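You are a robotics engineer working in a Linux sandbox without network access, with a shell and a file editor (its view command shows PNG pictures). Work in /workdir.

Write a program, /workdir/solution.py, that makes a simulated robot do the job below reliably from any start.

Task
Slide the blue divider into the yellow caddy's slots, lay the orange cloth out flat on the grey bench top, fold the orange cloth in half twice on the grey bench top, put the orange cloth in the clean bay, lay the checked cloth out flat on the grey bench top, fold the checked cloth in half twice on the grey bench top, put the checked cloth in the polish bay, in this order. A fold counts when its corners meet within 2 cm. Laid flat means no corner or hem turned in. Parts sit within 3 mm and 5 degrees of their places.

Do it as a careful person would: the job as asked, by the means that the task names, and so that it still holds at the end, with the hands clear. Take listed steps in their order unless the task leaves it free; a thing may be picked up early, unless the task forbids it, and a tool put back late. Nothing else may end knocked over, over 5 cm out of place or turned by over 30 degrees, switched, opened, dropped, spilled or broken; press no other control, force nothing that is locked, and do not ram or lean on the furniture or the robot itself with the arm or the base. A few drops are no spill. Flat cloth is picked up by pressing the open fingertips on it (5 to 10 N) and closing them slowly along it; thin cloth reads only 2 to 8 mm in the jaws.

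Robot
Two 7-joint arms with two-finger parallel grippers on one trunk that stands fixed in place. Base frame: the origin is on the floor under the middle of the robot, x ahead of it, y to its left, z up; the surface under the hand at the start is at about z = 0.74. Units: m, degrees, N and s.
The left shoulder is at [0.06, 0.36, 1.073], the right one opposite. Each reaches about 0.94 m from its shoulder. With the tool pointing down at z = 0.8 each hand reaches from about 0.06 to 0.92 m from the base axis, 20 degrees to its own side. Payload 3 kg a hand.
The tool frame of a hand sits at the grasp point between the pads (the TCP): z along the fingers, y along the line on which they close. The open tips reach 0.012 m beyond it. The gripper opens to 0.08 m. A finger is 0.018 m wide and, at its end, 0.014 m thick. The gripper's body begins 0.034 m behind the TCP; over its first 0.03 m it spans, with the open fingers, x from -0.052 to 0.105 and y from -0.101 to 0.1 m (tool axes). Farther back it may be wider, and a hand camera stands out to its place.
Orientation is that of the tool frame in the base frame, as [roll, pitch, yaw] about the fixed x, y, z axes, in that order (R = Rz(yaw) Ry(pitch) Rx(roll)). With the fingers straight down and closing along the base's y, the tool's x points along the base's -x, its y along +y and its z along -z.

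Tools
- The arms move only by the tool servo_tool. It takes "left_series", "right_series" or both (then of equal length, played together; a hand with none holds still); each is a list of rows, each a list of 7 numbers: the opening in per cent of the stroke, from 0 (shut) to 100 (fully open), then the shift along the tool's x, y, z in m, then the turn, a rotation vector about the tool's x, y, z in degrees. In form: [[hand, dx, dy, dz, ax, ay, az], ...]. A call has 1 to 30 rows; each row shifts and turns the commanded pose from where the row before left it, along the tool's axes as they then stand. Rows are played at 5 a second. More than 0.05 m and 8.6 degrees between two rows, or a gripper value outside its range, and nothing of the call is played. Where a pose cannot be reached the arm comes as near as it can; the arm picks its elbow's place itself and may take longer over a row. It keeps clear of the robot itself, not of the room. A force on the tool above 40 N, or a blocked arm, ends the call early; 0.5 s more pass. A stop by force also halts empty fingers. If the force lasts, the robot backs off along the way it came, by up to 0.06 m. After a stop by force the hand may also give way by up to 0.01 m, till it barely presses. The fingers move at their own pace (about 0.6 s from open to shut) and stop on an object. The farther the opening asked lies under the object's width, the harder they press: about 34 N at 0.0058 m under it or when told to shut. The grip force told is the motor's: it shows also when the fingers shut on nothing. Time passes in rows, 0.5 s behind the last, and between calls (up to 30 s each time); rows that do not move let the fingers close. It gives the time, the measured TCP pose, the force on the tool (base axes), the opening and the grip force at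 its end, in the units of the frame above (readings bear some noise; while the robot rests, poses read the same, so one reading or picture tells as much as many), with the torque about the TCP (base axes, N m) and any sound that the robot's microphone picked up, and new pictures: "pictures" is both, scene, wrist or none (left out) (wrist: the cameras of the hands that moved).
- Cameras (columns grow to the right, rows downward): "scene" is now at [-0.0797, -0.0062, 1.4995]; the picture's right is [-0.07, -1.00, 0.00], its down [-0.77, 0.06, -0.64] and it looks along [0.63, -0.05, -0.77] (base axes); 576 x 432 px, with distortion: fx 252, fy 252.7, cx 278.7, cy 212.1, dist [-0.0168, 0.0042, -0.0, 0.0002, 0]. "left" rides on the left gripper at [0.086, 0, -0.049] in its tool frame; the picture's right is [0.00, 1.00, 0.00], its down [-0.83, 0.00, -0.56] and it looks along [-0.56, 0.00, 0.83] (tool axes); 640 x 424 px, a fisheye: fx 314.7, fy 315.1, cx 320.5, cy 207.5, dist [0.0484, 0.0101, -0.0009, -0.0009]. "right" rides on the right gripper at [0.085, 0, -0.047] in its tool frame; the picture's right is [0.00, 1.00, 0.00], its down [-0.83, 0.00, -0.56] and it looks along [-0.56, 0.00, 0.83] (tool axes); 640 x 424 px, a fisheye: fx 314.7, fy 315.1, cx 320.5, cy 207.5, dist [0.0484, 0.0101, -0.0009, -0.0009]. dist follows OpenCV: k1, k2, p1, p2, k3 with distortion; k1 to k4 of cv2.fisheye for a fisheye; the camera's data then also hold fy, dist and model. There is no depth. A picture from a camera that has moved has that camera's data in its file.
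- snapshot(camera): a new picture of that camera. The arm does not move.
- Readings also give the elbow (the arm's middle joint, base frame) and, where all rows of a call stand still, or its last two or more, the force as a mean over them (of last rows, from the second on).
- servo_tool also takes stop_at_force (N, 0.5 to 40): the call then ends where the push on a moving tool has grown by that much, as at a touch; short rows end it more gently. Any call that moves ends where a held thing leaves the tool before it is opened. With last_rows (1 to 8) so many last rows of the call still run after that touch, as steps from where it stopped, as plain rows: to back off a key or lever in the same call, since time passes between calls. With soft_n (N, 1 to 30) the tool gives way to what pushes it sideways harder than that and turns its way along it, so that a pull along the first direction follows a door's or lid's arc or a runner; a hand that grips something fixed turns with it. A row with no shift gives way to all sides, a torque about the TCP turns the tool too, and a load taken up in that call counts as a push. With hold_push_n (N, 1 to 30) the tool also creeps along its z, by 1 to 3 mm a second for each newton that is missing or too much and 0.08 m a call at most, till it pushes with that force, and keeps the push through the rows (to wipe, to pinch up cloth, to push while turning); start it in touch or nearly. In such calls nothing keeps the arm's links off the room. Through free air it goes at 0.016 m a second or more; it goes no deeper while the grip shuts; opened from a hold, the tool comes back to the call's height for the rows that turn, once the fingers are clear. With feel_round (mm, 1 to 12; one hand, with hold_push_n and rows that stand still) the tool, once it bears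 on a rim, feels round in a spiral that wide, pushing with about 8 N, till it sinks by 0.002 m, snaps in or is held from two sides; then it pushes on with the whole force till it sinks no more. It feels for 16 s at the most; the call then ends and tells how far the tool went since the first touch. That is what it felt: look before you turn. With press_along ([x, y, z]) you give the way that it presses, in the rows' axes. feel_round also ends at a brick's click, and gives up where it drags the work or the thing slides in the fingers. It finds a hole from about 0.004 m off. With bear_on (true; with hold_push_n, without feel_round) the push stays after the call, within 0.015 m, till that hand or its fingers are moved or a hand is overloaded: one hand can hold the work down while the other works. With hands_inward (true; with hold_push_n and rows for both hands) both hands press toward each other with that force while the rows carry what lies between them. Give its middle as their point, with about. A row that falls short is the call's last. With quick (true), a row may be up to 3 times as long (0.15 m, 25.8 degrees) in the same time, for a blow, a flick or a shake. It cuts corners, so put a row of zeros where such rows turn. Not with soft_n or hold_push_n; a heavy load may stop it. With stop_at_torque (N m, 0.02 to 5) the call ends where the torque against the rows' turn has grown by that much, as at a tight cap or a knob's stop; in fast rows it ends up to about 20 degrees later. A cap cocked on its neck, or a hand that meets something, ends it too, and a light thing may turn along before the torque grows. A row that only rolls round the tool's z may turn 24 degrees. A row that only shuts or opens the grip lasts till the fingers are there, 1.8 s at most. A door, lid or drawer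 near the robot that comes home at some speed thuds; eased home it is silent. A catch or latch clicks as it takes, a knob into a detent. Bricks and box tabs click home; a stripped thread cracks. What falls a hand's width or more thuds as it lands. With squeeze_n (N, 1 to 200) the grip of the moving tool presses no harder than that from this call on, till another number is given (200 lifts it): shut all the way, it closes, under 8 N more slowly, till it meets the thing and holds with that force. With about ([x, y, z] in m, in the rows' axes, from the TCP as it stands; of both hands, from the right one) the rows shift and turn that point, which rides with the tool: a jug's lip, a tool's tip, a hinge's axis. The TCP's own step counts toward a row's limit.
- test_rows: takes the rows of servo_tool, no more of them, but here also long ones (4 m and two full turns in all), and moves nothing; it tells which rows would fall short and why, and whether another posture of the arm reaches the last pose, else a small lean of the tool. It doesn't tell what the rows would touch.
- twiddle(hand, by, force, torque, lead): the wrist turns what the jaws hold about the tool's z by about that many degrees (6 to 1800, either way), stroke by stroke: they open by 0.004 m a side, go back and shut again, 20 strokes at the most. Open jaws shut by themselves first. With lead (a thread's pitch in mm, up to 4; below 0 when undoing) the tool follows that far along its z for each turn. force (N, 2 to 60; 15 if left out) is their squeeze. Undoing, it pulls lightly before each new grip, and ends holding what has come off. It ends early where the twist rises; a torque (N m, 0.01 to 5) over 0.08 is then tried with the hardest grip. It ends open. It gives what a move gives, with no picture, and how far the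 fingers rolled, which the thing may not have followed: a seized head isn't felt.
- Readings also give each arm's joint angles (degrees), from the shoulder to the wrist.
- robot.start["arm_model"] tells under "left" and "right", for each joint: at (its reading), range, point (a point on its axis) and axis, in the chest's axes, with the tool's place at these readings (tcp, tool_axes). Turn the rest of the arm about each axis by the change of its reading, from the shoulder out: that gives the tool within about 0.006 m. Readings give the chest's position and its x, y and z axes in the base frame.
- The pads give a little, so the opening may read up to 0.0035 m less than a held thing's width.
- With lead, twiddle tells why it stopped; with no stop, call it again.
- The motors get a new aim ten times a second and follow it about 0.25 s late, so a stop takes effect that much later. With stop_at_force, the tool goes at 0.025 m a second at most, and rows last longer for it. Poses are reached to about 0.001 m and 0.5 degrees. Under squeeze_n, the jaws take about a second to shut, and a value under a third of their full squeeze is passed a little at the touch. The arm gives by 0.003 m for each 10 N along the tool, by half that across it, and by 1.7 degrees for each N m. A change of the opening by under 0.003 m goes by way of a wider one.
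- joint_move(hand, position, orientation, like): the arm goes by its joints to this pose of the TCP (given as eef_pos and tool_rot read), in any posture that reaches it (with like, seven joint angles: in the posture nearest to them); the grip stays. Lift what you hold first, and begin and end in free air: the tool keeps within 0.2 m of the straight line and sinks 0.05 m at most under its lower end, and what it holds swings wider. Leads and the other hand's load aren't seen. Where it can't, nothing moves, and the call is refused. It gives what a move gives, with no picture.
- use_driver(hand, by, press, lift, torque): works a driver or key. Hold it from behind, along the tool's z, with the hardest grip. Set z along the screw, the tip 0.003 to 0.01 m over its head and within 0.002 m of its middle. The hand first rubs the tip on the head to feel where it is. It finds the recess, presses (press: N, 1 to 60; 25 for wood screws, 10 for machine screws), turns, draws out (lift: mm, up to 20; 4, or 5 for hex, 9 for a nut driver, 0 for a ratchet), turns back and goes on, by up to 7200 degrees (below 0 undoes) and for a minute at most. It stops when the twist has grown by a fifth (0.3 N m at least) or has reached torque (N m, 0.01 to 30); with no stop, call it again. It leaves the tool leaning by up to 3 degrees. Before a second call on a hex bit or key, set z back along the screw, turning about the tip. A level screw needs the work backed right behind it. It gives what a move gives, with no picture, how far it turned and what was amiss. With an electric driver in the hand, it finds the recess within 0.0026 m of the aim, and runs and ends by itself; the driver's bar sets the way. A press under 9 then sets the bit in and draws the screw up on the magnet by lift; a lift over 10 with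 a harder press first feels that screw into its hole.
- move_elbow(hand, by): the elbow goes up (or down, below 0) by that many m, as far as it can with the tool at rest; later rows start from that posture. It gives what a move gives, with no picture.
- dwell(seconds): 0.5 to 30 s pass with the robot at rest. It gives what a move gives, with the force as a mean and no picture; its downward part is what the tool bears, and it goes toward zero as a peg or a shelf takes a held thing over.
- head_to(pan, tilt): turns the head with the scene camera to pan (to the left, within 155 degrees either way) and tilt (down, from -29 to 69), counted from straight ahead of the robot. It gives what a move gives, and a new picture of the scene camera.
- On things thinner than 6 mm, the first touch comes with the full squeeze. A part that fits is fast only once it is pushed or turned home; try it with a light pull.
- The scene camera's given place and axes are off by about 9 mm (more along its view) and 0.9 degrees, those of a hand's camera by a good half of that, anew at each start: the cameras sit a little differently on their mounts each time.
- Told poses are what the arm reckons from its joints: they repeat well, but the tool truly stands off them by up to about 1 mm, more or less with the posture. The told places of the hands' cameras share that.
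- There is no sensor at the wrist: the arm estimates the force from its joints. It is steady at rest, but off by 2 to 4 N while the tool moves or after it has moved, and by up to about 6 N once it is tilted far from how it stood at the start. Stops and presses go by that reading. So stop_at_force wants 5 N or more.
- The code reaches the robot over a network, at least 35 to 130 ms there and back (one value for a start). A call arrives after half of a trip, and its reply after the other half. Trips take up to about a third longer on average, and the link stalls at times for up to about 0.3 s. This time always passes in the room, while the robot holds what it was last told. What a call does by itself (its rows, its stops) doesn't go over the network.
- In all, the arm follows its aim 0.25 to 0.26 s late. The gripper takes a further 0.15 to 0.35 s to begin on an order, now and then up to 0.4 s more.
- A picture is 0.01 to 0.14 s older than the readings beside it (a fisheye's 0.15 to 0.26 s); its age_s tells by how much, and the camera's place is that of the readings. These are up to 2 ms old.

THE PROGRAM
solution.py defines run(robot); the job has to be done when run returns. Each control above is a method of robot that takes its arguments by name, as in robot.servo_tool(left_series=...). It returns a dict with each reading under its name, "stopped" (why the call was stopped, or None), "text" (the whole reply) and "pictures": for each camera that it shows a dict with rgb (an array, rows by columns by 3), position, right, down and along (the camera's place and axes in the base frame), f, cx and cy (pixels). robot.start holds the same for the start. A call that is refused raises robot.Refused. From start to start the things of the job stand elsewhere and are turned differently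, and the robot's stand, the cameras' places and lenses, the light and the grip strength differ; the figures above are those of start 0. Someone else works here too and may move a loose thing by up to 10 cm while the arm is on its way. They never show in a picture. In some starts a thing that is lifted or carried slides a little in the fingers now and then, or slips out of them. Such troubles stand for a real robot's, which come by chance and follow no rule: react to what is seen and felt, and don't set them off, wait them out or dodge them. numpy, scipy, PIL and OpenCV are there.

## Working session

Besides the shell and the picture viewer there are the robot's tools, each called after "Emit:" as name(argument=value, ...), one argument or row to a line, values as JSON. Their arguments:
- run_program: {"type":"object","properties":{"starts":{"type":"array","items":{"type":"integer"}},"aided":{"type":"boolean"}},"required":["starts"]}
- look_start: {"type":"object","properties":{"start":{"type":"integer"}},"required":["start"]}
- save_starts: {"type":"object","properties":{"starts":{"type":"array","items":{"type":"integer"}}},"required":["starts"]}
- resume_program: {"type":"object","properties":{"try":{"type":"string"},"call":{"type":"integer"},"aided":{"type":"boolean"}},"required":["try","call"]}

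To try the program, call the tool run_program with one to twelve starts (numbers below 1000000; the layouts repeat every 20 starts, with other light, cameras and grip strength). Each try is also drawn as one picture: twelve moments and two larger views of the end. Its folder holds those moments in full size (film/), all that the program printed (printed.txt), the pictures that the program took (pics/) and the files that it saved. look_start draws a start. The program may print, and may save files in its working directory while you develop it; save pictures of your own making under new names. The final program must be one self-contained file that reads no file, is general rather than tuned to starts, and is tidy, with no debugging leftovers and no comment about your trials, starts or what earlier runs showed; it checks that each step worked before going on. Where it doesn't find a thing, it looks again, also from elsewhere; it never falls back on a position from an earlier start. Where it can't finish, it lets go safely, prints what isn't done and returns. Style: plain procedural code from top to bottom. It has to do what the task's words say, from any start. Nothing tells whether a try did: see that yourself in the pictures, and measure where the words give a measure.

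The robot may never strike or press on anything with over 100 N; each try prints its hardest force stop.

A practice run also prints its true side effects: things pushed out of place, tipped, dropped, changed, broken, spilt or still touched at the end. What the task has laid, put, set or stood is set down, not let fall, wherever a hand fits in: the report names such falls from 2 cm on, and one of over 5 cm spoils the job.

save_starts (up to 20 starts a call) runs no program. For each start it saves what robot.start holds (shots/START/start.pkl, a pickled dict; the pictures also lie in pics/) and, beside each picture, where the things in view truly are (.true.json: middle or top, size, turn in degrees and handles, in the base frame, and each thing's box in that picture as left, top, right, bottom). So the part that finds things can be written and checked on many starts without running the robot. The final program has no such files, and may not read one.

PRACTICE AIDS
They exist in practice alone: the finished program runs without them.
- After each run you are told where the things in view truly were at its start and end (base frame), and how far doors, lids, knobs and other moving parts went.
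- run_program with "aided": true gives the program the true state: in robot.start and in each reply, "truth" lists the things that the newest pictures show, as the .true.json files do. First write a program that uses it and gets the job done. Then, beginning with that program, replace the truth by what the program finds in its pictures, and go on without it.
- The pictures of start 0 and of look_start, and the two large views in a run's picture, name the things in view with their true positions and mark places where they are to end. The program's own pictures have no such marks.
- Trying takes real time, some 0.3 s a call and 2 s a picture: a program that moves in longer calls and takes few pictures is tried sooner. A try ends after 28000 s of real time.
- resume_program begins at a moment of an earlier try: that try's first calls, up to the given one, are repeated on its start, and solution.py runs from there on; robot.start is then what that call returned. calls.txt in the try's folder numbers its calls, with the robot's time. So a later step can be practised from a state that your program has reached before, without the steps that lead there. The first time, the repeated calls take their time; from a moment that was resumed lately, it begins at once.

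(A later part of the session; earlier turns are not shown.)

```bash
cd /workdir; cat src/60_flat.py src/70_fold.py src/90_run.py
```

```text
# ---------------------------------------------------------------- laying a cloth flat

def stretch(holds, opening, most):
    """Pinches the cloth with both hands, lifts it and draws it taut, at most this wide. Gives the gap between the hands."""
    if not pinch(holds, opening):
        return None
    if hoist(HANDS, 0.08) and carry(gap_of(holds), [(0.58, lane(), 0.27)], step=0.035):
        end = max(lane() - max(gap_of(holds), most), W["wall"] + 0.13)
        move({"right": above([0.58, end], 0.27, 90)}, step=0.004, stop_at_force=6)
        say("taut %.3f" % (lane() - pose("right")[1]))  #DEV
        if held(HANDS):
            return lane() - pose("right")[1] - 0.004
    set_down(HANDS)
    return None


def lay_away(name, gap):
    """Lays the held cloth down away from the robot. Gives the direction in which it trails."""
    W["seen"][name] = np.array([0.58, lane() - gap / 2])
    return np.array([-1.0, 0.0]) if draw_in(gap, 0.25, [(0.63, lane(), 0.03), (0.69, lane(), 0.01)]) else None


def lay_toward(name, gap, flap):
    """Lays the cloth down toward the robot, and lets the flap beyond the fingers fall open over the bench's edge."""
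    edge, y = W["front"] + flap - 0.021, lane()
    course = [(0.80, y, 0.27, -35), (0.79, y, 0.25, -35), (0.63, y, 0.20, -15), (edge + 0.09, y, 0.06, 25), (edge, y, 0.04, 45)]
    W["seen"][name] = np.array([edge + 0.1, y - gap / 2])
    if carry(gap, course[:2], rest=1) and carry(gap, course[2:], step=0.03):
        say("at edge")  #DEV
        grip(HANDS, 0.035)
        move({hand: pose(hand) + [0.06, 0, 0.08, 0, 0, 0] for hand in HANDS}, step=0.03)
        carry(gap, [(edge + 0.22, y, 0.14, 0)])
    else:
        set_down(HANDS)


def lay_afresh(name, a, b, depth, hidden=0.0):
    """Takes the cloth this far inside its edge from a to b and lays it down again. False if that is out of reach.

    So much of the hem may be hidden, turned in at that edge.
    """
    along = unit(b - a)
    inward = depth * toward(bearing(along) - 90)
    holds = pair_holds(a + 0.018 * along + inward, b - 0.018 * along + inward)
    gap = stretch(holds, 0.046, CLOTH - 0.03) if holds else None
    if gap:
        lay_toward(name, gap, depth + hidden)
    return holds is not None


def draw_out(name, outline, tips):
    """Lets the cloth hang from one of its tips and draws it out on the bench. Gives the direction in which it trails."""
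    centre = centre_of(outline)
    for tip in [*tips, centre, *W["chance"].permutation(outline)[:20]]:
        across = bearing(centre - tip)
        for heading in sorted((wrap(across + turn, 55) for turn in (0, 180, 90, -90)), key=lambda h: abs(h - 60)):
            spot = spot_near(outline, tip, heading, True)
            if free_at("right", spot, heading):
                log("draw", np.round(spot, 3), round(heading))  #DEV
                start, end = W["wall"] + 0.16, lane() - 0.01
                course = [above([0.52 + 0.07 * t, start + t * (end - start)], height, 90) for t, height in ((0, 0.33), (0.4, 0.25), (0.8, 0.12), (1, 0.012))]
                if not pinch({"right": (spot, heading, 0.0)}, PINCH + 0.01):
                    return None
                fine = hoist(["right"], 0.22) and move({"right": course[0]}, rest=1) and move({"right": course[1:]}, step=0.035)
                (let_go if fine else set_down)(["right"])
                W["seen"][name] = pose("right")[:2] - [0.03, 0.13]
                return np.array([0.0, -1.0])
    fetch(name)
    return None


def fetch(name):
    """Brings a cloth that lies in or beside the caddy back onto the free bench, with the left hand."""
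    for along, across in ((0, 0), (0, 0.25), (0.1, -0.2)):
        outline, _ = cloth_in(view_from("left", lens_at(*in_caddy(along, across), 1.15, -90)), name, 0.01)
        if outline is not None:
            break
    else:
        return False
    spot = by_caddy(centre_of(outline) + W["chance"].normal(0, 0.012, 2))
    if (np.abs(spot) < CADDY[:2] / 2).all():
        spot = np.copysign(np.clip(np.abs(spot), [0.07, 0], [0.15, 0.045]), spot)
    elif (np.abs(spot) < CADDY[:2] / 2 + 0.05).all():
        side = np.argmax(np.abs(spot) - CADDY[:2] / 2)
        spot[side] = np.copysign(CADDY[side] / 2 + 0.05, spot[side])
    heading, spot, goal = W["caddy"][2] - 180 * (spot[0] > 0), in_caddy(*spot), [0.56, lane() - 0.10]
    free = [h for h in (-90, 0, -180, 60) if free_at("left", spot, h)]
    log("fetch", np.round(spot, 3), free)  #DEV
    if pinch({"left": (spot, free[0] if free else heading, 0.0)}, 0.055, level=0.0 if free else 0.011):
        move({"left": [raised(pose("left"), 0.30), above(goal, 0.30, -90), above(goal, 0.03, -90)]}, step=0.03)
        let_go(["left"])
        W["seen"][name] = np.array(goal)
    return True


def clear_away(name):
    """Moves this cloth to the far right, out of the space in which the other one is folded."""
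    goal = np.array([0.77, W["wall"] + 0.10])
    for _ in range(3):
        outline = look_at(name)
        if outline is None or not ((outline[:, 0] < 0.78) & (outline[:, 1] > W["wall"] + 0.25)).any():
            return
        spot = np.clip(centre_of(outline), [0, W["wall"] + 0.125], [0.81, W["caddy"][1] - 0.21])
        if pinch({"right": (spot, 0.0, 0.0)}, 0.06):
            move({"right": [above(spot, 0.19, 0), above(goal, 0.19, -80), above(goal, 0.035, -80)]})
            let_go(["right"])
            W["seen"][name] = goal


def best_holds(outline, trail, doubt):
    """Holds at the two tips that are most likely the ends of one hem; with doubt, chance has a part in the choice."""
    tips, pairs, fingers = tips_of(outline, trail), [], W["chance"].random() < 0.5
    for i, (a, likely_a) in enumerate(tips):
        for b, likely_b in tips[:i]:
            apart, beside = np.linalg.norm(a - b), (outline - a) @ toward(bearing(b - a) + 90)
            score = likely_a + likely_b + 5 * min(apart, CLOTH) - 15 * max(0, apart - CLOTH - 0.015) - 12 * min(beside.max(), -beside.min())
            pairs.append((score + doubt * W["chance"].normal(), a, b))
    for score, a, b in sorted(pairs, key=lambda pair: -pair[0])[:12]:
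        holds = tip_holds(outline, a, b, fingers) if score > 0.4 else None
        if holds:
            log("pair score %.2f" % score, "fingers", fingers, np.round(a, 3), np.round(b, 3), "off true", off_true([a, b]))  #DEV
            return holds
    return None


def smooth(name, outline, tips, doubt):
    """Lays the nearly open cloth down afresh by its best hem, or first turns that hem within reach. False if no hem will do.

    A wide flap opens as it trails from the near hem; a narrow one only where the cloth is held, so then the far hem is taken.
    """
    lack, narrow = CLOTH - sides_of(tips), area_of(outline) > 0.9 * CLOTH ** 2
    cost = (lack - 0.008).clip(0) + ([0, 0.012, 0.014, 0.012] if narrow else [0.003, 0.009, 0, 0.009]) + doubt * W["chance"].normal(0, 0.02, 4)
    log("hems", np.round(lack * 1000), np.round(cost * 1000))  #DEV
    for k in [k for k in np.argsort(cost) if abs(lack[k]) < 0.045]:
        a, b = tips[k], tips[(k + 1) % 4]
        log("try hem", k, "off true", off_true([a, b]))  #DEV
        if lay_afresh(name, a, b, 0.033, 0.0 if k else np.clip(lack[1::2].mean(), 0, 0.04)):
            log("hem", k)  #DEV
            return True
        centre, goal = centre_of(outline), np.array([0.58, lane() - 0.12])
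        holds = pair_holds(centre + 0.105 * toward(-64), centre - 0.105 * toward(-64))
        if holds:
            log("turn", k)  #DEV
            slide(holds, goal - centre, -np.clip(wrap(bearing(b - a) + 95, 80, 180), 0, 85))
            W["seen"][name] = goal
            return True
    return False


def lies_flat(outline, leeway):
    """The cloth's corners, if it lies as a whole square with no corner or hem turned in."""
    corners, blunt, stray = measure(outline, np.full(2, CLOTH))
    log("   flat? blunt %.1f stray %.1f" % (1000 * blunt, 1000 * stray), np.round(1000 * sides_of(corners)), "true", off_true(corners))  #DEV
    whole = area_of(outline) > 0.95 * CLOTH ** 2 and np.abs(sides_of(corners) - CLOTH).max() < 0.008 + leeway
    return corners if whole and max(blunt, stray) < 0.0075 + leeway else None


def draw_back(name, outline, tips):
    """Slides an open cloth that hangs over the front edge back onto the bench. False if it does not lie so."""
    shift = np.array([max(W["front"] + 0.05, 0.415) + CLOTH - tips[:2, 0].mean(), 0])
    spread = area_of(outline) > 0.48 * CLOTH ** 2 and tips[0, 1] - tips[1, 1] > 0.2 and shift[0] > 0.04
    holds = tip_holds(outline, tips[0], tips[1], False) if spread and outline[:, 0].min() < W["front"] + 0.005 else None
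    if holds:
        log("slide")  #DEV
        if np.linalg.norm(holds["right"][0] - SHOULDER["right"]) < 0.43:
            # So near its shoulder, an upright hand has a straight wrist and presses unsteadily.
            holds["right"] = (holds["right"][0], 0.0, -15.0)
        slide(holds, shift)
        W["seen"][name] = W["seen"][name] + shift
    return holds is not None


def lay_flat(name, trail):
    """Spreads the cloth until it lies flat where both hands can fold it. Gives its corners."""
    best, stalled, lost = 0.0, 0, 0
    while W["now"]["clock"] < PATIENCE and lost < 3:
        outline = look_at(name)
        if outline is None or centre_of(outline)[1] > W["caddy"][1] - 0.13:
            lost += not fetch(name)
            continue
        share, tips = area_of(outline) / CLOTH ** 2, own_corners(outline, rectangle_around(outline, np.full(2, CLOTH)))
        log("state", name, "share %.2f" % share, "stalled", stalled, "open", (truth(name + " cloth") or {}).get("lies_open"))  #DEV
        if draw_back(name, outline, tips):
            continue
        corners = lies_flat(outline, 0.0005 * min(stalled, 4)) if share > 0.9 else None
        if corners is not None and crease_holds(corners):
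            return corners
        stalled = 0 if share > best + 0.03 else stalled + 1
        best = max(best, share)
        if share > 0.72 and stalled % 5 < 4 and smooth(name, outline, tips, 0.12 * min(stalled, 4)):
            trail = None
            continue
        holds = best_holds(outline, trail, 0.2 * min(stalled, 4)) if stalled < 4 or share > 0.72 else None
        if holds:
            gap = stretch(holds, PINCH, 0.35)
            trail = lay_away(name, gap) if gap else None
        else:
            tips = sorted(tips_of(outline, trail), key=lambda tip: -tip[1] + 0.3 * W["chance"].normal())
            trail, best, stalled = draw_out(name, outline, [tip for tip, _ in tips]), 0.0, 0
    return None


# ---------------------------------------------------------------- folding and putting away
# A fold is made by lifting the cloth along its middle, so that it hangs in two halves, and laying it down again.

def crease_holds(corners, insets=(0.018, 0.018), beyond=0.0):
    """Holds for both hands near the middles of the left and the right side."""
    left, right = (corners[0] + corners[3]) / 2, (corners[1] + corners[2]) / 2
    inward, ahead = unit(right - left), beyond * unit(corners[0] - corners[3])
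    return pair_holds(left + insets[0] * inward + ahead, right - insets[1] * inward + ahead)


def clean_ridge(hands, opening, least):
    """Whether the hands hold a clean ridge. One that lacks a layer or is crumpled is smoothed out again."""
    if all(least < width(hand) < 0.0055 for hand in hands):
        return True
    play({hand: [raised(pose(hand), -0.002 - 0.0002 * (i % 2)) for i in range(10)] for hand in hands}, np.linspace(0.01, opening + 0.014, 10), True)
    move({hand: raised(pose(hand), 0.03) for hand in HANDS}, step=0.01)
    log("RESTORED")  #DEV
    return False


def lift_flat(holds):
    """Pinches the flat cloth into a ridge and lifts it by that. True if both hands have it."""
    opening = 0.043 + W["chance"].uniform(-0.001, 0.001)
    if not pinch(holds, opening):
        return False
    cl(W["name"], "gathered", "left")  #DEV
    if not clean_ridge(HANDS, opening, 0.0015):
        return False
    if hoist(HANDS, CLOTH / 2):
        say("hoisted")  #DEV
        return True
    set_down(HANDS)
    return False


def lift_strip(holds):
    """Lifts the halved cloth along its middle. True if both hands have it.

    Pressing on the hems would take the upper one alone. So the right hand pinches the crease and draws it along,
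    till both hems rise in a loop between the left hand's fingers.
    """
    opening = 0.044 + W["chance"].uniform(-0.001, 0.001)
    if not holds or not touch(holds, opening):
        return False
    start, onward = {hand: pose(hand) for hand in HANDS}, np.array([*toward(holds["left"][1]), 0, 0, 0, 0])
    aloft = {"left": raised(start["left"], 0.004), "right": raised(start["right"], 0.025)}
    W["opening"]["left"] = 0.04
    move({"left": aloft["left"]})
    gather({"right": start["right"]}, opening, 0.005)
    cl(W["name"], "gathered", "left")  #DEV
    if not clean_ridge(["right"], opening, 0.0028):
        return False
    for leg in ((0.0, 0.03), (0.03, 0.043), (0.043, 0.056)):
        W["opening"]["left"] = 0.04
        move({hand: [p + way * onward for way in leg] for hand, p in aloft.items()}, step=0.012, rest=1)
        say("dragged"); cl(W["name"], "dragged", "left")  #DEV
        gather({"left": aloft["left"] + leg[1] * onward}, 0.04, 0.0, stride=0.008)
        cl(W["name"], "closed", "left")  #DEV
        if width("left") > 0.0029:
            break
    lifts = {hand: [raised(p + leg[1] * onward, height) for height in (0.06, CLOTH / 2)] for hand, p in start.items()}
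    if held(HANDS) and move(lifts, step=0.025) and held(HANDS):
        say("hoisted"); cl(W["name"], "hang", "left")  #DEV
        return True
    set_down(HANDS)
    return False


def folded(outline, size, ahead, slack):
    """The corners of the cloth, if it lies as a rectangle of this size with its layers on each other within the slack."""
    if outline is None:
        return None
    corners, blunt, stray = measure(outline, size, ahead)
    excess = sides_of(corners) - np.tile(size[::-1], 2)
    fine = (excess < np.tile(slack[::-1], 2)).all() and excess.min() > -0.016 and blunt < 0.014 and stray < 0.011
    log("FOLDED", fine, "blunt %.0f stray %.0f" % (1000 * blunt, 1000 * stray), "quad", np.round(1000 * sides_of(corners)), "PAIRS", pairs(W["name"]))  #DEV
    return corners if fine else None


def as_strip(name):
    return folded(look_at(name), np.array([CLOTH, CLOTH / 2]), 35, [0.014, 0.006])


def fold_first(name, corners):
    """Halves the flat cloth and leaves it aslant, so that both hands reach across it. Gives its corners."""
    holds = crease_holds(corners, beyond=0.002)
    if not holds or not lift_flat(holds):
        return None
    gap, course = gap_of(holds), []
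    pivot = np.array([max(W["front"] + 0.10, 0.435), lane() - gap - 0.02])
    for turn, height in ((0, 0.025), (18, 0.015), (36, 0.012), (55, 0.01)):
        spot = pivot + (gap + 0.02) * toward(90 - turn)
        too_far = max(0.0, np.linalg.norm(spot - SHOULDER["left"]) - 0.785)
        course.append((*spot, height, -np.degrees(too_far / 0.2), -90 - turn))
    W["seen"][name] = pivot + [0.08, 0.13]
    return as_strip(name) if draw_in(gap, CLOTH / 2, course) else None


def fold_second(name, corners):
    """Halves the cloth again, across its first crease. Gives its corners: the hems lie left and near."""
    end = max(W["front"] + 0.17, 0.45)
    for _ in range(4):
        holds = crease_holds(corners, (0.024, 0.01))
        if lift_strip(holds):
            W["seen"][name] = np.array([end - 0.05, lane() - gap_of(holds) / 2])
            if not draw_in(gap_of(holds), CLOTH / 2, [(end - 0.06, lane(), 0.03), (end, lane(), 0.018)]):
                return None
            return folded(look_at(name), np.full(2, CLOTH / 2), 0, [0.008, 0.014])
        corners = as_strip(name)
        if corners is None:
            return None
    return None


def take_folded(name, corners):
    """Pins the folded cloth with one fingertip and pushes its last crease up against that finger with the other.

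    Gives the direction from that crease to the hems, if all layers are in the fingers.
    """
    for _ in range(3):
        inward, depth, opening = unit(corners[3] - corners[0]), 0.03, 0.036
        heading = wrap(bearing(inward) - 90, -90, 180)
        spot = corners[0] + 0.043 * unit(corners[1] - corners[0]) + (depth - opening / 2) * inward
        if pinch({"left": (spot, heading, 0.0, 1.5 * toward(heading + 90) @ inward)}, opening, 0.003, inward):
            cl(name, "edge", "left")  #DEV
            if 0.003 < width("left") < 0.0075:
                return inward
            let_go(["left"])
        corners = folded(look_at(name), np.full(2, CLOTH / 2), 0, [0.008, 0.014])
        if corners is None:
            return None
    return None


def stow(name, bay, corners):
    """Lays the folded cloth into its bay: it is drawn in over the caddy's rim, which keeps its layers together."""
    middle = W["bay"][bay]
    find_caddy(view_from("left", lens_at(*in_caddy(0), 1.15, -90)))
    inward = take_folded(name, corners)
    if inward is None:
        return False
    along, sense, length, start = middle + np.copysign(0.016, middle), -np.sign(middle), 0.12, pose("left")

    def over(across, height):
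        return above(in_caddy(along, sense * across), height, W["caddy"][2] - 180 * (middle > 0))

    peel = [above(start[:2] + part * length * inward, height, start[3]) for part, height in ((0.3, 0.65 * length), (0.7, length + 0.02))]
    if not (move({"left": peel}, step=0.02, rest=1) and held(["left"])):
        set_down(["left"])
        return False
    move({"left": [raised(pose("left"), 0.08), over(-0.165, length + 0.10), over(-0.165, length + 0.038)]}, step=0.03, rest=2)
    say("over bay", ["left"]); cl(name, "hang", "left")  #DEV
    arc = [over(-0.098 + (length - 0.018) * np.sin(a), CADDY[2] + (length - 0.018) * np.cos(a)) for a in (0, 0.4, 0.8, 1.2)]
    move({"left": [*arc, over(length - 0.095, 0.04), over(length - 0.066, 0.016)]}, step=0.015)
    say("in bay", ["left"])  #DEV
    grip(["left"], 0.035)
    move({"left": raised(pose("left"), 0.10)}, step=0.02)
    W["seen"][name] = in_caddy(middle)
    return stowed(name, bay)


def stowed(name, bay):
    """Looks whether the cloth lies folded, wholly inside its bay."""
    outline, _ = cloth_in(view_from("left", lens_at(*in_caddy(W["bay"][bay]), 1.05, -90)), name, 0.011)
    cl(name, "stowed")  #DEV
    if outline is None:
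        return False
    points = by_caddy(outline) - [W["bay"][bay], 0]
    sides = np.array(cv2.minAreaRect(points.astype(np.float32))[1])
    log("STOWED", np.round(1000 * sides), "out", np.round(1000 * np.abs(points).max(0)), "area %.2f" % (4 * area_of(outline) / CLOTH ** 2), "PAIRS", pairs(name))  #DEV
    return np.abs(points).max() < 0.103 and sides.max() < 0.149 and area_of(outline) > 0.78 * (CLOTH / 2) ** 2


def unfold(name):
    """Opens a badly folded cloth: a strip by its upper layer, a square by its corners. Gives the direction in which it trails."""
    outline = look_at(name)
    if outline is None or centre_of(outline)[1] > W["caddy"][1] - 0.13 or area_of(outline) > 0.62 * CLOTH ** 2:
        return None
    log("unfold %.2f" % (area_of(outline) / CLOTH ** 2))  #DEV
    if area_of(outline) < 0.42 * CLOTH ** 2:
        return draw_out(name, outline, own_corners(outline, rectangle_around(outline, np.full(2, CLOTH / 2)))[3:])
    tips = own_corners(outline, rectangle_around(outline, np.array([CLOTH, CLOTH / 2]), 35))
    lay_afresh(name, tips[3], tips[0], 0.055)
    return None


def put_away(name, bay):
    """Lays the cloth flat, folds it twice and stows it; after a step that fails it begins afresh."""
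    W["name"] = name  #DEV
    corners = lay_flat(name, None)
    while corners is not None:
        for fold in (fold_first, fold_second):
            log(fold.__name__.upper(), name, corners is not None)  #DEV
            corners = None if corners is None else fold(name, corners)
        if corners is not None and stow(name, bay, corners):
            return True
        corners = lay_flat(name, unfold(name))
    return False

# ---------------------------------------------------------------- the job

def work():
    """Does the steps in their order. Gives what is left undone, if anything."""
    if not survey():
        return "everything: the caddy was not found"
    if not fit_divider():
        return "the divider and both cloths"
    say("DIVIDER DONE")  #DEV
    W["name"] = "checked"  #DEV
    clear_away("checked")
    if not put_away("orange", "clean"):
        return "the orange cloth and the checked cloth"
    say("ORANGE DONE")  #DEV
    if not put_away("checked", "polish"):
        return "the checked cloth"
    say("CHECKED DONE")  #DEV
    return None


def run(robot):
    robot = Spy(robot)  #DEV
    W.update(robot=robot, now=robot.start, sunk={}, seen={}, opening=dict.fromkeys(HANDS, STROKE), chance=np.random.default_rng(0),
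             mount={camera: np.zeros(6) for camera in ("scene", *HANDS)}, divider=(np.zeros(3), np.eye(3)))
    undone = work()
    if "caddy" in W:
        travel({hand: raised(resting(hand), 0.08) for hand in HANDS})
    print("Not done: " + undone if undone else "Done.")
```

```bash
cd /workdir; cat dev/x27.py dev/b.sh dev/aid.py dev/res.py build.sh
```

```text
def attempt(name,depth=0.03,along=0.043,press=0.003,roll=1.5,opening=0.036,rise=0.0,full=True,stride=0.005):
    corners=measure(look_at(name),np.full(2,CLOTH/2))[0]; log("TRY",OVER,np.round(corners,4).tolist())
    t=tr(name); order=[0,3,2,1]
    inward=unit(corners[3]-corners[0]); heading=wrap(bearing(inward)-90,-90,180)
    spot=corners[0]+along*unit(corners[1]-corners[0])+(depth-opening/2)*inward
    touch({"left":(spot,heading,0.0,roll*toward(heading+90)@inward)},opening); p=pose("left"); cl(name,"touch","left")
    gaps=[opening,*np.linspace(opening,0,int(opening/stride)+2),0,0]
    creep=[np.array([*(inward*(opening-g)/2),-press-0.0002*(i%2)+(rise+press)*(rise>0)*np.clip((0.016-g)/0.008,0,1),0,0,0]) for i,g in enumerate([opening,*gaps[:-1]])]
    play({"left":[p+s for s in creep]},gaps,True,squeeze_n=30); say("pinch",["left"]); cl(name,"edge","left")
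    middle=BAY; along_,sense,length,start=middle+0.016+(0.043-along),-1,0.12,pose("left")
    def over(across,height): return above(in_caddy(along_,sense*across),height,W["caddy"][2]-180)
    peel=[above(start[:2]+part*length*inward,height,start[3]) for part,height in ((0.3,0.65*length),(0.7,length+0.02))]
    move({"left":peel},step=0.02,rest=1)
    move({"left":[raised(pose("left"),0.08),over(-0.165,length+0.10),over(-0.165,length+0.038)]},step=0.03,rest=2)
    say("over bay",["left"]); c=cl(name,"hang","left"); log("DOWN",np.round(1000*(pose("left")[2]-c[:,2])))
    if not full: return
    arc=[over(-0.098+(length-0.018)*np.sin(a),CADDY[2]+(length-0.018)*np.cos(a)) for a in (0,0.4,0.8,1.2)]
    move({"left":[*arc,over(length-0.095,0.04),over(length-0.066,0.016)]},step=0.015); say("in bay",["left"]); cl(name,"before","left")
    grip(["left"],0.035); move({"left":raised(pose("left"),0.10)},step=0.02)
    stowed(name,"clean")
def run(robot):
    name=resume(robot); W["opening"].update(left=STROKE,right=STROKE); W["seen"][name]=np.array([0.46,-0.055])
    attempt(name,**OVER)
#!/bin/bash
# b.sh xNN "k=v,..."
cd /workdir; ./build.sh dev ../dev/$1.py >/dev/null && echo "OVER=dict($2)" >> solution.py && python3 -m py_compile solution.py && echo built

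import time
STARTS={0: [0.543, 0.2934, 0.9866], 1: [0.4734, 0.2556, 1.0824], 2: [0.5218, 0.212, 1.0417], 3: [0.5691, 0.2068, 1.0203], 4: [0.5251, 0.1282, 0.9927], 5: [0.6208, 0.2337, 1.0762], 6: [0.5815, 0.1917, 0.9908], 7: [0.5793, 0.2485, 0.992], 8: [0.5557, 0.1659, 1.095], 9: [0.6393, 0.2428, 1.0041], 10: [0.4792, 0.0734, 0.9965], 11: [0.6127, 0.2671, 1.0768], 12: [0.5164, 0.1738, 1.0063], 13: [0.5843, 0.2169, 1.0846], 14: [0.6298, 0.282, 1.0693], 15: [0.5476, 0.2002, 1.0675], 16: [0.5257, 0.1527, 0.9993], 17: [0.534, 0.1495, 1.0515], 18: [0.5488, 0.2823, 1.0899], 19: [0.6439, 0.2283, 1.0689]}
LOG=open("log.txt","w")
T0=time.time()
def log(*a):
    print(*a,file=LOG,flush=True)
def start_no():
    p=np.array(W["robot"].start["left_eef_pos"])
    return min(STARTS,key=lambda i:np.linalg.norm(p-STARTS[i]))
TR={}
def note(r):
    if r and r.get("truth"):
        for o in r["truth"]: TR[o["name"]]=o
def truth(name):
    t=TR.get(name)
    if name=="blue divider" and t: return (t["centre"],t["yaw"],t["tilt"])
    if name=="yellow wiper caddy" and not t: return {"centre":None}
    return t
class Spy:
    def __init__(s,r):
        s.r=r; s.start=r.start; s.Refused=r.Refused; s.n=0; note(r.start)
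    def __getattr__(s,k):
        f=getattr(s.r,k)
        def g(**kw):
            out=f(**kw); s.n+=1; note(out)
            if out.get("stopped") and "as much as was asked" not in out["stopped"]: log("   STOP call",s.n,out["stopped"][:150])
            return out
        return g

def say(tag="",hands=("left","right")):
    n = W["now"]
    log(tag, "#%d t=%.0f(%.0f)" % (W["robot"].n,n["clock"],time.time()-T0), *["| %s %s F%s w%.1f" % (h[0].upper(), np.round(n[h + "_eef_pos"],4).tolist(), n[h + "_wrist_force"], 1000*n[h + "_grip_width"]) for h in hands], "elb %.2f" % (n["right_elbow"][1]-W.get("wall",0)), np.round(n["right_joint angles"]).astype(int).tolist())
def cl(name,tag="",cam=None):
    if cam and TR: photo(cam)
    t = truth(name+" cloth")
    if not t: return
    c=np.array(t["own_corners"])
    log("   ",tag, name[:3], np.round(c*1000).astype(int).tolist(), "open",t["lies_open"], "top",t["top_z"],"sides",np.round(1000*np.linalg.norm(c-np.roll(c,-1,0),axis=1)).astype(int).tolist())
    return c
SHOT=[0]
def snapshot_log(name,outline):
    import pickle
    SHOT[0]+=1
    say("look%02d"%SHOT[0],[])
    cl(name,"seen")
    x0,y0=W["front"]-0.03,W["wall"]
    v,_=top_view(W["picture"],(x0,x0+0.56),(y0,y0+0.72),BENCH+0.003,0.0015)
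    v=np.clip(balanced(v)*130,0,255).astype(np.uint8)[:,:,::-1].copy()
    px=lambda p:(int((p[1]-y0)/0.0015),int((p[0]-x0)/0.0015))
    if outline is not None:
        for p in outline[::3]: cv2.circle(v,px(p),0,(255,255,0),-1)
    t=truth(name+" cloth")
    if t:
        for p in t["own_corners"]: cv2.circle(v,px(p),3,(0,255,255),1)
    cv2.imwrite("top%02d.png"%SHOT[0],v[::-1,::-1])
    pickle.dump(dict(name=name,outline=outline,truth=t,call=W["robot"].n,W={k:W[k] for k in ("front","wall","caddy","mount","picture")}),open("top%02d.pkl"%SHOT[0],"wb"))
def tr(name=None):
    return np.array(truth((name or W["name"])+" cloth")["own_corners"])
def off_true(points):
    if not truth(W["name"]+" cloth"): return None
    return np.round(1000*np.linalg.norm(tr()[None,:,:2]-np.array(points)[:,None],axis=2).min(1))
def pairs(name):
    if not truth(name+" cloth"): return None
    t=tr(name); return np.round(np.sort([np.linalg.norm(p-q) for k,p in enumerate(t) for q in t[:k]])*1000)

PATIENCE=780
RES={241.4: {'name': 'orange', 'front': 0.34208435888835287, 'wall': -0.5369542169068311, 'caddy': [0.5741319450181103, 0.2505155365018907, 0.058362006211089903], 'mount': {'scene': [0.0, 0.0, 0.0, 0.0, 0.0, 0.0], 'left': [-0.6654260947486519, 1.770433662605897, 3.665647494503297, -0.1310479181949261, 0.4157454791867619, 0.10691973470668001], 'right': [4.317076256791709, -0.3531287347451754, -1.5036062277020426, -0.5581362086591972, -0.314615263615269, -0.004459903730035129]}, 'seen': [0.5204037765752983, -0.13692467261355287], 'tag': '35:111:9'}, 266.2: {'name': 'orange', 'front': 0.34479071496611546, 'wall': -0.543386136130463, 'caddy': [0.5749908330762588, 0.2509314226081467, -0.08521404283424742], 'mount': {'scene': [0.0, 0.0, 0.0, 0.0, 0.0, 0.0], 'left': [-1.587412594439711, 2.068652340459797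, -9.176607692666272, -0.42518305648024685, -0.30590082212308267, -0.4735199680574019], 'right': [-5.8558567985981265, 1.116860967641644, 0.3173033433336024, 0.3426168916796327, 0.25407824167759185, 0.12365679468315435]}, 'seen': [0.5278099219264994, -0.1394748850386627], 'tag': '35:102:9'}, 423.9: {'name': 'orange', 'front': 0.2956421027972872, 'wall': -0.5429033051793672, 'caddy': [0.5259788640565216, 0.24928750937869792, -0.12768694649702525], 'mount': {'scene': [0.0, 0.0, 0.0, 0.0, 0.0, 0.0], 'left': [-1.7550478324340948, 7.698591240947004, 3.541405938254285, -0.06879471013433394, -0.16591946462622262, -0.11867782815923442], 'right': [-4.6029172686472695, -3.3130418100474057, -0.354464075342575, -0.3180438876745496, 0.22643200982301995, 0.20023418595067252]}, 'seen': [0.5156421027972872, -0.13976324979166488], 'tag': '35:105:14'}}

import random,os
RND=random.Random(os.urandom(8))
def resume(robot):
    robot=Spy(robot); r=RES[min(RES,key=lambda t:abs(t-robot.start["clock"]))]
    W.update(robot=robot, now=robot.start, sunk={}, opening={h:float(np.clip(robot.start[h+"_grip_width"],0,STROKE)) for h in HANDS}, seen={r["name"]:np.array(r["seen"])}, chance=np.random.default_rng(RND.randrange(10**6)),
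             mount={c:np.array(m) for c,m in r["mount"].items()}, divider=(np.zeros(3), np.eye(3)),front=r["front"],wall=r["wall"],caddy=np.array(r["caddy"]),name=r["name"],bay=dict(clean=BAY,polish=-BAY))
    log("RESUMED",r["tag"]); return r["name"]
#!/bin/bash
# build.sh dev [runfile] | final
cd /workdir/src
if [ "$1" = final ]; then cat [0-8]*.py 90_run.py | grep -v '#DEV' > ../solution.py
else cat [0-8]*.py ../dev/aid.py ../dev/res.py ${2:-90_run.py} > ../solution.py; fi
python3 -m py_compile ../solution.py && wc -l ../solution.py
```

```bash
cd /workdir; dev/b.sh x27 "depth=0.023"
```

```text
built
```

Emit:
resume_program(
  try="044_start111",
  call=133,
  aided=true,
)

```text
start 111: the program ran to its end; ended at 305 s after 16 calls; force stops 0; side effects: none; picture: runs/046_start111/film.png
truly, at the start (base frame, m): blue divider middle [0.551, 0.437, 0.78], turned -94.0 degrees; orange cloth middle [0.512, -0.271, 0.758], its own corners [[0.489, -0.289, 0.741], [0.45, -0.206, 0.741], [0.538, -0.183, 0.741], [0.585, -0.351, 0.741]], 30% lying open; grey bench top top [0.745, 0.295, 0.74], turned 90.0 degrees; clean bay top [0.67, 0.25, 0.744], turned -180.0 degrees; checked cloth middle [0.738, -0.255, 0.757], its own corners [[0.794, -0.303, 0.744], [0.783, -0.192, 0.743], [0.73, -0.143, 0.744], [0.703, -0.316, 0.745]], 27% lying open; polish bay top [0.48, 0.25, 0.744], turned -180.0 degrees; yellow wiper caddy middle [0.575, 0.25, 0.767], turned -180.0 degrees; divider rest middle [0.551, 0.437, 0.751], turned -94.0 degrees
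truly, at the end (base frame, m): blue divider middle [0.574, 0.249, 0.778], turned -180.0 degrees; orange cloth middle [0.676, 0.253, 0.748], its own corners [[0.748, 0.31, 0.752], [0.748, 0.306, 0.745], [0.748, 0.313, 0.749], [0.745, 0.317, 0.749]], 26% lying open; grey bench top top [0.745, 0.295, 0.74], turned 90.0 degrees; clean bay top [0.67, 0.25, 0.744], turned -180.0 degrees; checked cloth middle [0.77, -0.423, 0.758], its own corners [[0.725, -0.461, 0.742], [0.77, -0.379, 0.749], [0.819, -0.42, 0.741], [0.715, -0.387, 0.741]], 19% lying open; polish bay top [0.48, 0.25, 0.744], turned -180.0 degrees; yellow wiper caddy middle [0.575, 0.25, 0.767], turned -180.0 degrees; divider rest middle [0.551, 0.437, 0.751], turned -94.0 degrees
```

```bash
cd /workdir; cut -c1-260 runs/046_start111/log.txt; ls runs/046_start111/pics | tail -20
```

```text
RESUMED 35:102:9
look01 #2 t=274(123) elb 0.27 [39, 8, 10, 98, -17, 92, -39]
    seen ora [[410, 25, 747], [419, 25, 741], [410, 23, 743], [408, 23, 745]] open 0.26 top 0.755 sides [11, 9, 3, 3]
TRY {'depth': 0.023} [[0.5523, 0.0102], [0.5383, -0.1234], [0.4036, -0.1154], [0.4132, 0.0189]]
touch #4 t=280(128) | L [0.5432, -0.0327, 0.756] F[-1.1, 0.6, 4.7] w35.9 elb 0.20 [14, 8, -9, 127, 2, 45, -76]
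    touch ora [[411, 25, 747], [420, 25, 741], [410, 23, 743], [408, 23, 745]] open 0.26 top 0.755 sides [11, 10, 3, 4]
pinch #6 t=284(137) | L [0.5275, -0.0325, 0.7566] F[2.1, 0.0, 12.3] w5.1 elb 0.20 [14, 8, -9, 127, 2, 45, -76]
    edge ora [[421, 30, 747], [423, 29, 741], [413, 27, 744], [411, 26, 745]] open 0.24 top 0.766 sides [6, 11, 2, 11]
over bay #9 t=292(167) | L [0.6869, 0.4153, 0.9121] F[-1.2, 1.1, 1.4] w3.7 elb 0.20 [14, 8, -9, 127, 2, 45, -76]
    hang ora [[754, 436, 790], [742, 423, 782], [743, 427, 776], [742, 427, 774]] open 0.07 top 0.919 sides [19, 7, 2, 22]
DOWN [122. 130. 136. 138.]
in bay #11 t=297(182) | L [0.6855, 0.1972, 0.7694] F[-1.9, -0.5, 3.0] w3.7 elb 0.20 [14, 8, -9, 127, 2, 45, -76]
    before ora [[748, 309, 752], [748, 306, 745], [748, 313, 749], [745, 317, 750]] open 0.24 top 0.774 sides [8, 8, 5, 9]
    stowed ora [[748, 310, 752], [748, 306, 745], [748, 313, 749], [745, 317, 749]] open 0.26 top 0.762 sides [8, 8, 5, 8]
STOWED [147. 145.] out [79. 82.] area 1.09 PAIRS [ 4.  5.  8.  8.  8. 12.]
166_right.json
166_right.png
168_right.json
168_right.png
171_left.json
171_left.png
174_left.json
174_left.png
177_left.json
177_left.png
179_left.json
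179_left.png
184_left.json
184_left.png
```

```bash
cd /workdir; dev/b.sh x27 "depth=0.03"
```

```text
built
```

Emit:
resume_program(
  try="044_start111",
  call=133,
  aided=true,
)

```text
start 111: the program ran to its end; ended at 305 s after 16 calls; force stops 0; side effects: none; picture: runs/047_start111/film.png
truly, at the start (base frame, m): blue divider middle [0.551, 0.437, 0.78], turned -94.0 degrees; orange cloth middle [0.512, -0.271, 0.758], its own corners [[0.489, -0.289, 0.741], [0.45, -0.206, 0.741], [0.538, -0.183, 0.741], [0.585, -0.351, 0.741]], 30% lying open; grey bench top top [0.745, 0.295, 0.74], turned 90.0 degrees; clean bay top [0.67, 0.25, 0.744], turned -180.0 degrees; checked cloth middle [0.738, -0.255, 0.757], its own corners [[0.794, -0.303, 0.744], [0.783, -0.192, 0.743], [0.73, -0.143, 0.744], [0.703, -0.316, 0.745]], 27% lying open; polish bay top [0.48, 0.25, 0.744], turned -180.0 degrees; yellow wiper caddy middle [0.575, 0.25, 0.767], turned -180.0 degrees; divider rest middle [0.551, 0.437, 0.751], turned -94.0 degrees
truly, at the end (base frame, m): blue divider middle [0.574, 0.249, 0.778], turned -180.0 degrees; orange cloth middle [0.673, 0.252, 0.749], its own corners [[0.755, 0.299, 0.748], [0.733, 0.315, 0.746], [0.74, 0.318, 0.75], [0.739, 0.319, 0.751]], 27% lying open; grey bench top top [0.745, 0.295, 0.74], turned 90.0 degrees; clean bay top [0.67, 0.25, 0.744], turned -180.0 degrees; checked cloth middle [0.77, -0.423, 0.758], its own corners [[0.725, -0.461, 0.742], [0.77, -0.379, 0.749], [0.819, -0.42, 0.741], [0.715, -0.387, 0.741]], 19% lying open; polish bay top [0.48, 0.25, 0.744], turned -180.0 degrees; yellow wiper caddy middle [0.575, 0.25, 0.767], turned -180.0 degrees; divider rest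 middle [0.551, 0.437, 0.751], turned -94.0 degrees
```

```bash
cd /workdir; dev/b.sh x27 "depth=0.017"
```

```text
built
```

Emit:
resume_program(
  try="044_start111",
  call=133,
  aided=true,
)

```text
start 111: the program ran to its end; ended at 305 s after 16 calls; force stops 0; side effects: none; picture: runs/048_start111/film.png
truly, at the start (base frame, m): blue divider middle [0.551, 0.437, 0.78], turned -94.0 degrees; orange cloth middle [0.512, -0.271, 0.758], its own corners [[0.489, -0.289, 0.741], [0.45, -0.206, 0.741], [0.538, -0.183, 0.741], [0.585, -0.351, 0.741]], 30% lying open; grey bench top top [0.745, 0.295, 0.74], turned 90.0 degrees; clean bay top [0.67, 0.25, 0.744], turned -180.0 degrees; checked cloth middle [0.738, -0.255, 0.757], its own corners [[0.794, -0.303, 0.744], [0.783, -0.192, 0.743], [0.73, -0.143, 0.744], [0.703, -0.316, 0.745]], 27% lying open; polish bay top [0.48, 0.25, 0.744], turned -180.0 degrees; yellow wiper caddy middle [0.575, 0.25, 0.767], turned -180.0 degrees; divider rest middle [0.551, 0.437, 0.751], turned -94.0 degrees
truly, at the end (base frame, m): blue divider middle [0.575, 0.249, 0.778], turned -180.0 degrees; orange cloth middle [0.683, 0.291, 0.767], its own corners [[0.76, 0.295, 0.777], [0.752, 0.309, 0.747], [0.66, 0.295, 0.745], [0.621, 0.352, 0.741]], 27% lying open; grey bench top top [0.745, 0.295, 0.74], turned 90.0 degrees; clean bay top [0.67, 0.25, 0.744], turned 180.0 degrees; checked cloth middle [0.77, -0.423, 0.758], its own corners [[0.725, -0.461, 0.742], [0.77, -0.379, 0.749], [0.819, -0.42, 0.741], [0.715, -0.387, 0.741]], 19% lying open; polish bay top [0.48, 0.25, 0.744], turned 180.0 degrees; yellow wiper caddy middle [0.575, 0.25, 0.767], turned 180.0 degrees; divider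 rest middle [0.551, 0.437, 0.751], turned -94.0 degrees
```

```bash
cd /workdir; for r in 047 048; do grep -E "TRY|pinch|edge|hang|DOWN|stowed|STOWED" runs/${r}_start111/log.txt | cut -c1-150; done; cat dev/mont.py
```

```text
TRY {'depth': 0.03} [[0.5525, 0.0102], [0.5382, -0.1224], [0.4046, -0.1182], [0.4127, 0.019]]
pinch #6 t=284(18) | L [0.5207, -0.0323, 0.7556] F[2.1, 2.3, 16.2] w3.7 elb 0.20 [14, 8, -9, 127, 2, 45, -76]
    edge ora [[412, 24, 747], [418, 24, 741], [408, 22, 743], [406, 21, 744]] open 0.23 top 0.77 sides [8, 10, 2, 7]
    hang ora [[761, 449, 806], [725, 423, 773], [737, 433, 773], [736, 435, 773]] open 0.08 top 0.919 sides [55, 16, 2, 44]
DOWN [104. 137. 137. 137.]
    stowed ora [[755, 299, 748], [733, 315, 746], [740, 318, 750], [739, 319, 751]] open 0.27 top 0.765 sides [27, 9, 2, 26]
STOWED [149. 157.] out [81. 80.] area 1.15 PAIRS [ 2.  9.  9. 24. 26. 27.]
TRY {'depth': 0.017} [[0.5523, 0.0102], [0.5384, -0.1227], [0.4046, -0.1175], [0.4127, 0.019]]
pinch #6 t=284(19) | L [0.5342, -0.0332, 0.7559] F[3.1, -0.7, 11.6] w2.0 elb 0.20 [14, 8, -9, 127, 2, 45, -76]
    edge ora [[417, 28, 747], [424, 27, 741], [414, 26, 743], [412, 25, 744]] open 0.25 top 0.763 sides [9, 10, 2, 7]
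    hang ora [[764, 405, 786], [745, 407, 778], [660, 297, 745], [580, 351, 780]] open 0.26 top 0.903 sides [21, 143, 103, 192]
DOWN [126. 134. 167. 132.]
    stowed ora [[760, 295, 777], [752, 309, 747], [660, 295, 745], [621, 352, 741]] open 0.27 top 0.811 sides [34, 93, 69, 154]
STOWED [189. 220.] out [111. 136.] area 1.32 PAIRS [ 34.  69.  93. 105. 138. 154.]
import sys, glob, cv2, numpy as np, os
def mont(files, out, cols=3, w=640):
    ims=[]
    for f in files:
        im=cv2.imread(f) if isinstance(f,str) else f
        h=int(w*0.6625)
        s=min(w/im.shape[1],h/im.shape[0])
        im=cv2.resize(im,None,fx=s,fy=s,interpolation=cv2.INTER_AREA if s<1 else cv2.INTER_CUBIC)
        c=np.zeros((h,w,3),np.uint8); c[:im.shape[0],:im.shape[1]]=im[:h,:w]
        if isinstance(f,str): cv2.putText(c,os.path.basename(f)[:-4],(5,18),0,0.55,(0,255,255),1)
        ims.append(c)
    while len(ims)%cols: ims.append(np.zeros_like(ims[0]))
    cv2.imwrite(out,np.vstack([np.hstack(ims[i:i+cols]) for i in range(0,len(ims),cols)]))
if __name__=="__main__":
    a=sys.argv[1].split(":"); d=glob.glob("/workdir/runs/%03d_start%s"%(int(a[0]),a[1] if len(a)>1 else "*"))[0]
    files=sorted(glob.glob(d+'/pics/*.png'))
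    cols=int(os.environ.get('C',3)); w=int(os.environ.get('W',640))
    if len(sys.argv)>2:
        keep=[]
        for a in sys.argv[2:]:
            if '-' in a and a[0].isdigit():
                lo,hi=map(int,a.split('-')); keep+=[f for f in files if lo<=int(os.path.basename(f)[:3])<=hi]
            elif a.isdigit(): keep+=[f for f in files if int(os.path.basename(f)[:3])==int(a)]
            else: keep+=sorted(glob.glob(d+'/'+a))
        files=keep
    mont(files,'/workdir/view/m.png',cols,w); print(len(files))
```

```bash
cd /workdir; python3 - <<'E'
import cv2,numpy as np,glob
rows=[]
for r in ("047","046","048"):
    ims=[]
    for n in (171,174,177,179):
        im=cv2.imread(f"runs/{r}_start111/pics/{n}_left.png")[150:424,150:490]
        ims.append(cv2.resize(im,None,fx=1.4,fy=1.4,interpolation=cv2.INTER_CUBIC))
    rows.append(np.hstack(ims))
cv2.imwrite("view/m.png",np.vstack(rows))
E
```

```text
[ WARN:0@0.011] global loadsave.cpp:275 findDecoder imread_('runs/047_start111/pics/171_left.png'): can't open/read file: check file path/integrity
Traceback (most recent call last):
  File "<stdin>", line 6, in <module>
TypeError: 'NoneType' object is not subscriptable
```

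View /workdir/view/m.png

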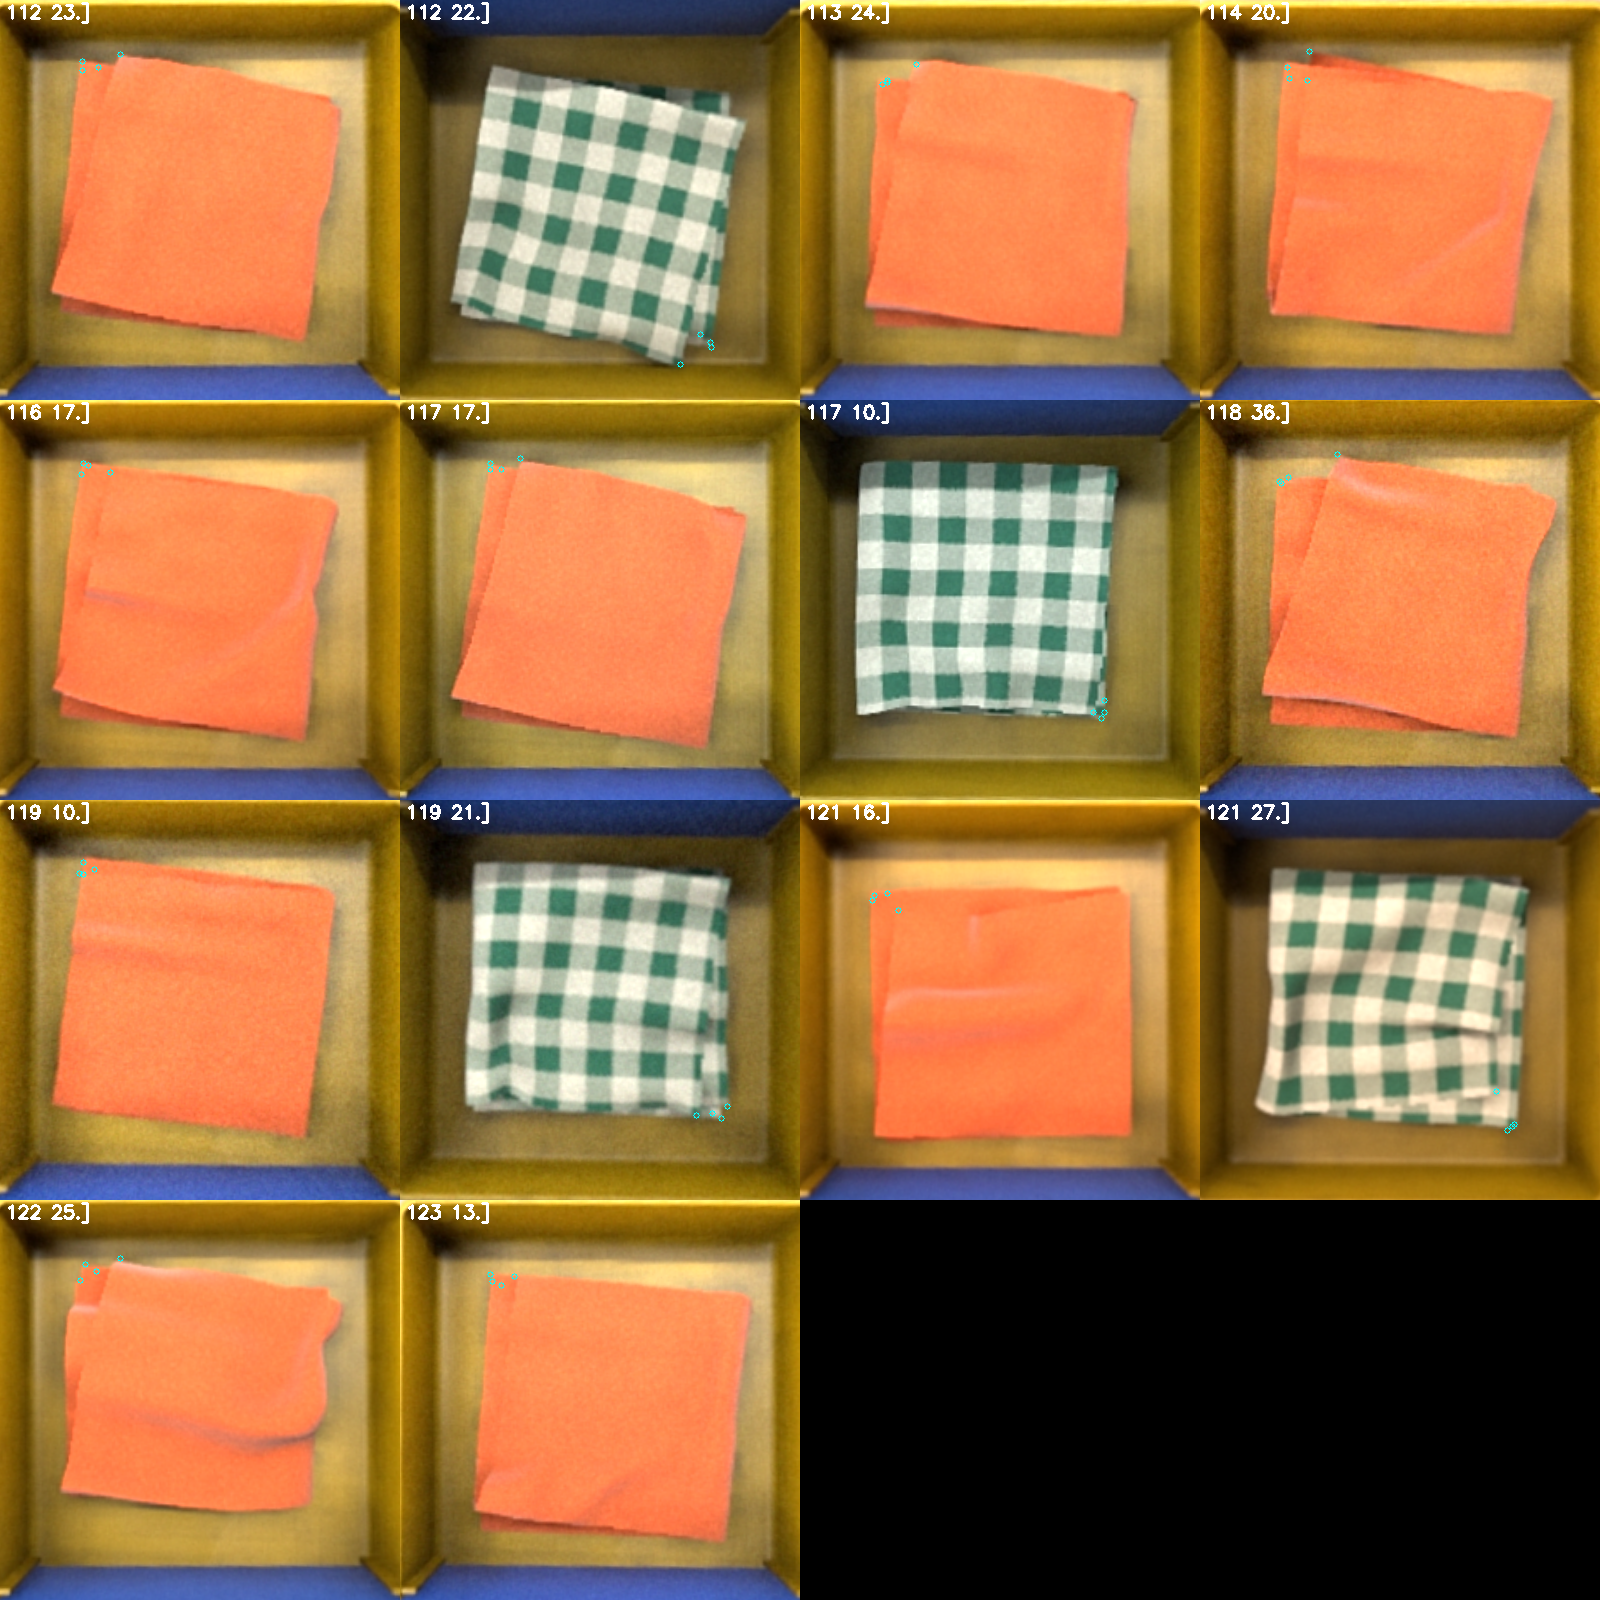

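```bash
cd /workdir; cat > dev/t_w.py <<'E'
import cv2,numpy as np,glob,sys
rows=[]
for r in sys.argv[2:]:
    fs=sorted(glob.glob(f"/workdir/runs/{int(r):03d}_start*/pics/*_left.png"))
    ims=[]
    for k in map(int,sys.argv[1].split(",")):
        im=cv2.imread(fs[k])[170:424,150:490]
        im=cv2.resize(im,None,fx=1.15,fy=1.15,interpolation=cv2.INTER_CUBIC); cv2.putText(im,r,(5,18),0,0.55,(0,255,255),1)
        ims.append(im)
    rows.append(np.hstack(ims))
cv2.imwrite("/workdir/view/m.png",np.vstack(rows))
E
ls runs/047_start111/pics/*.png; python3 dev/t_w.py -5,-4,-3,-2 47 46 48
```

```text
runs/047_start111/pics/167_right.png
runs/047_start111/pics/169_right.png
runs/047_start111/pics/172_left.png
runs/047_start111/pics/174_left.png
runs/047_start111/pics/178_left.png
runs/047_start111/pics/180_left.png
runs/047_start111/pics/185_left.png
```

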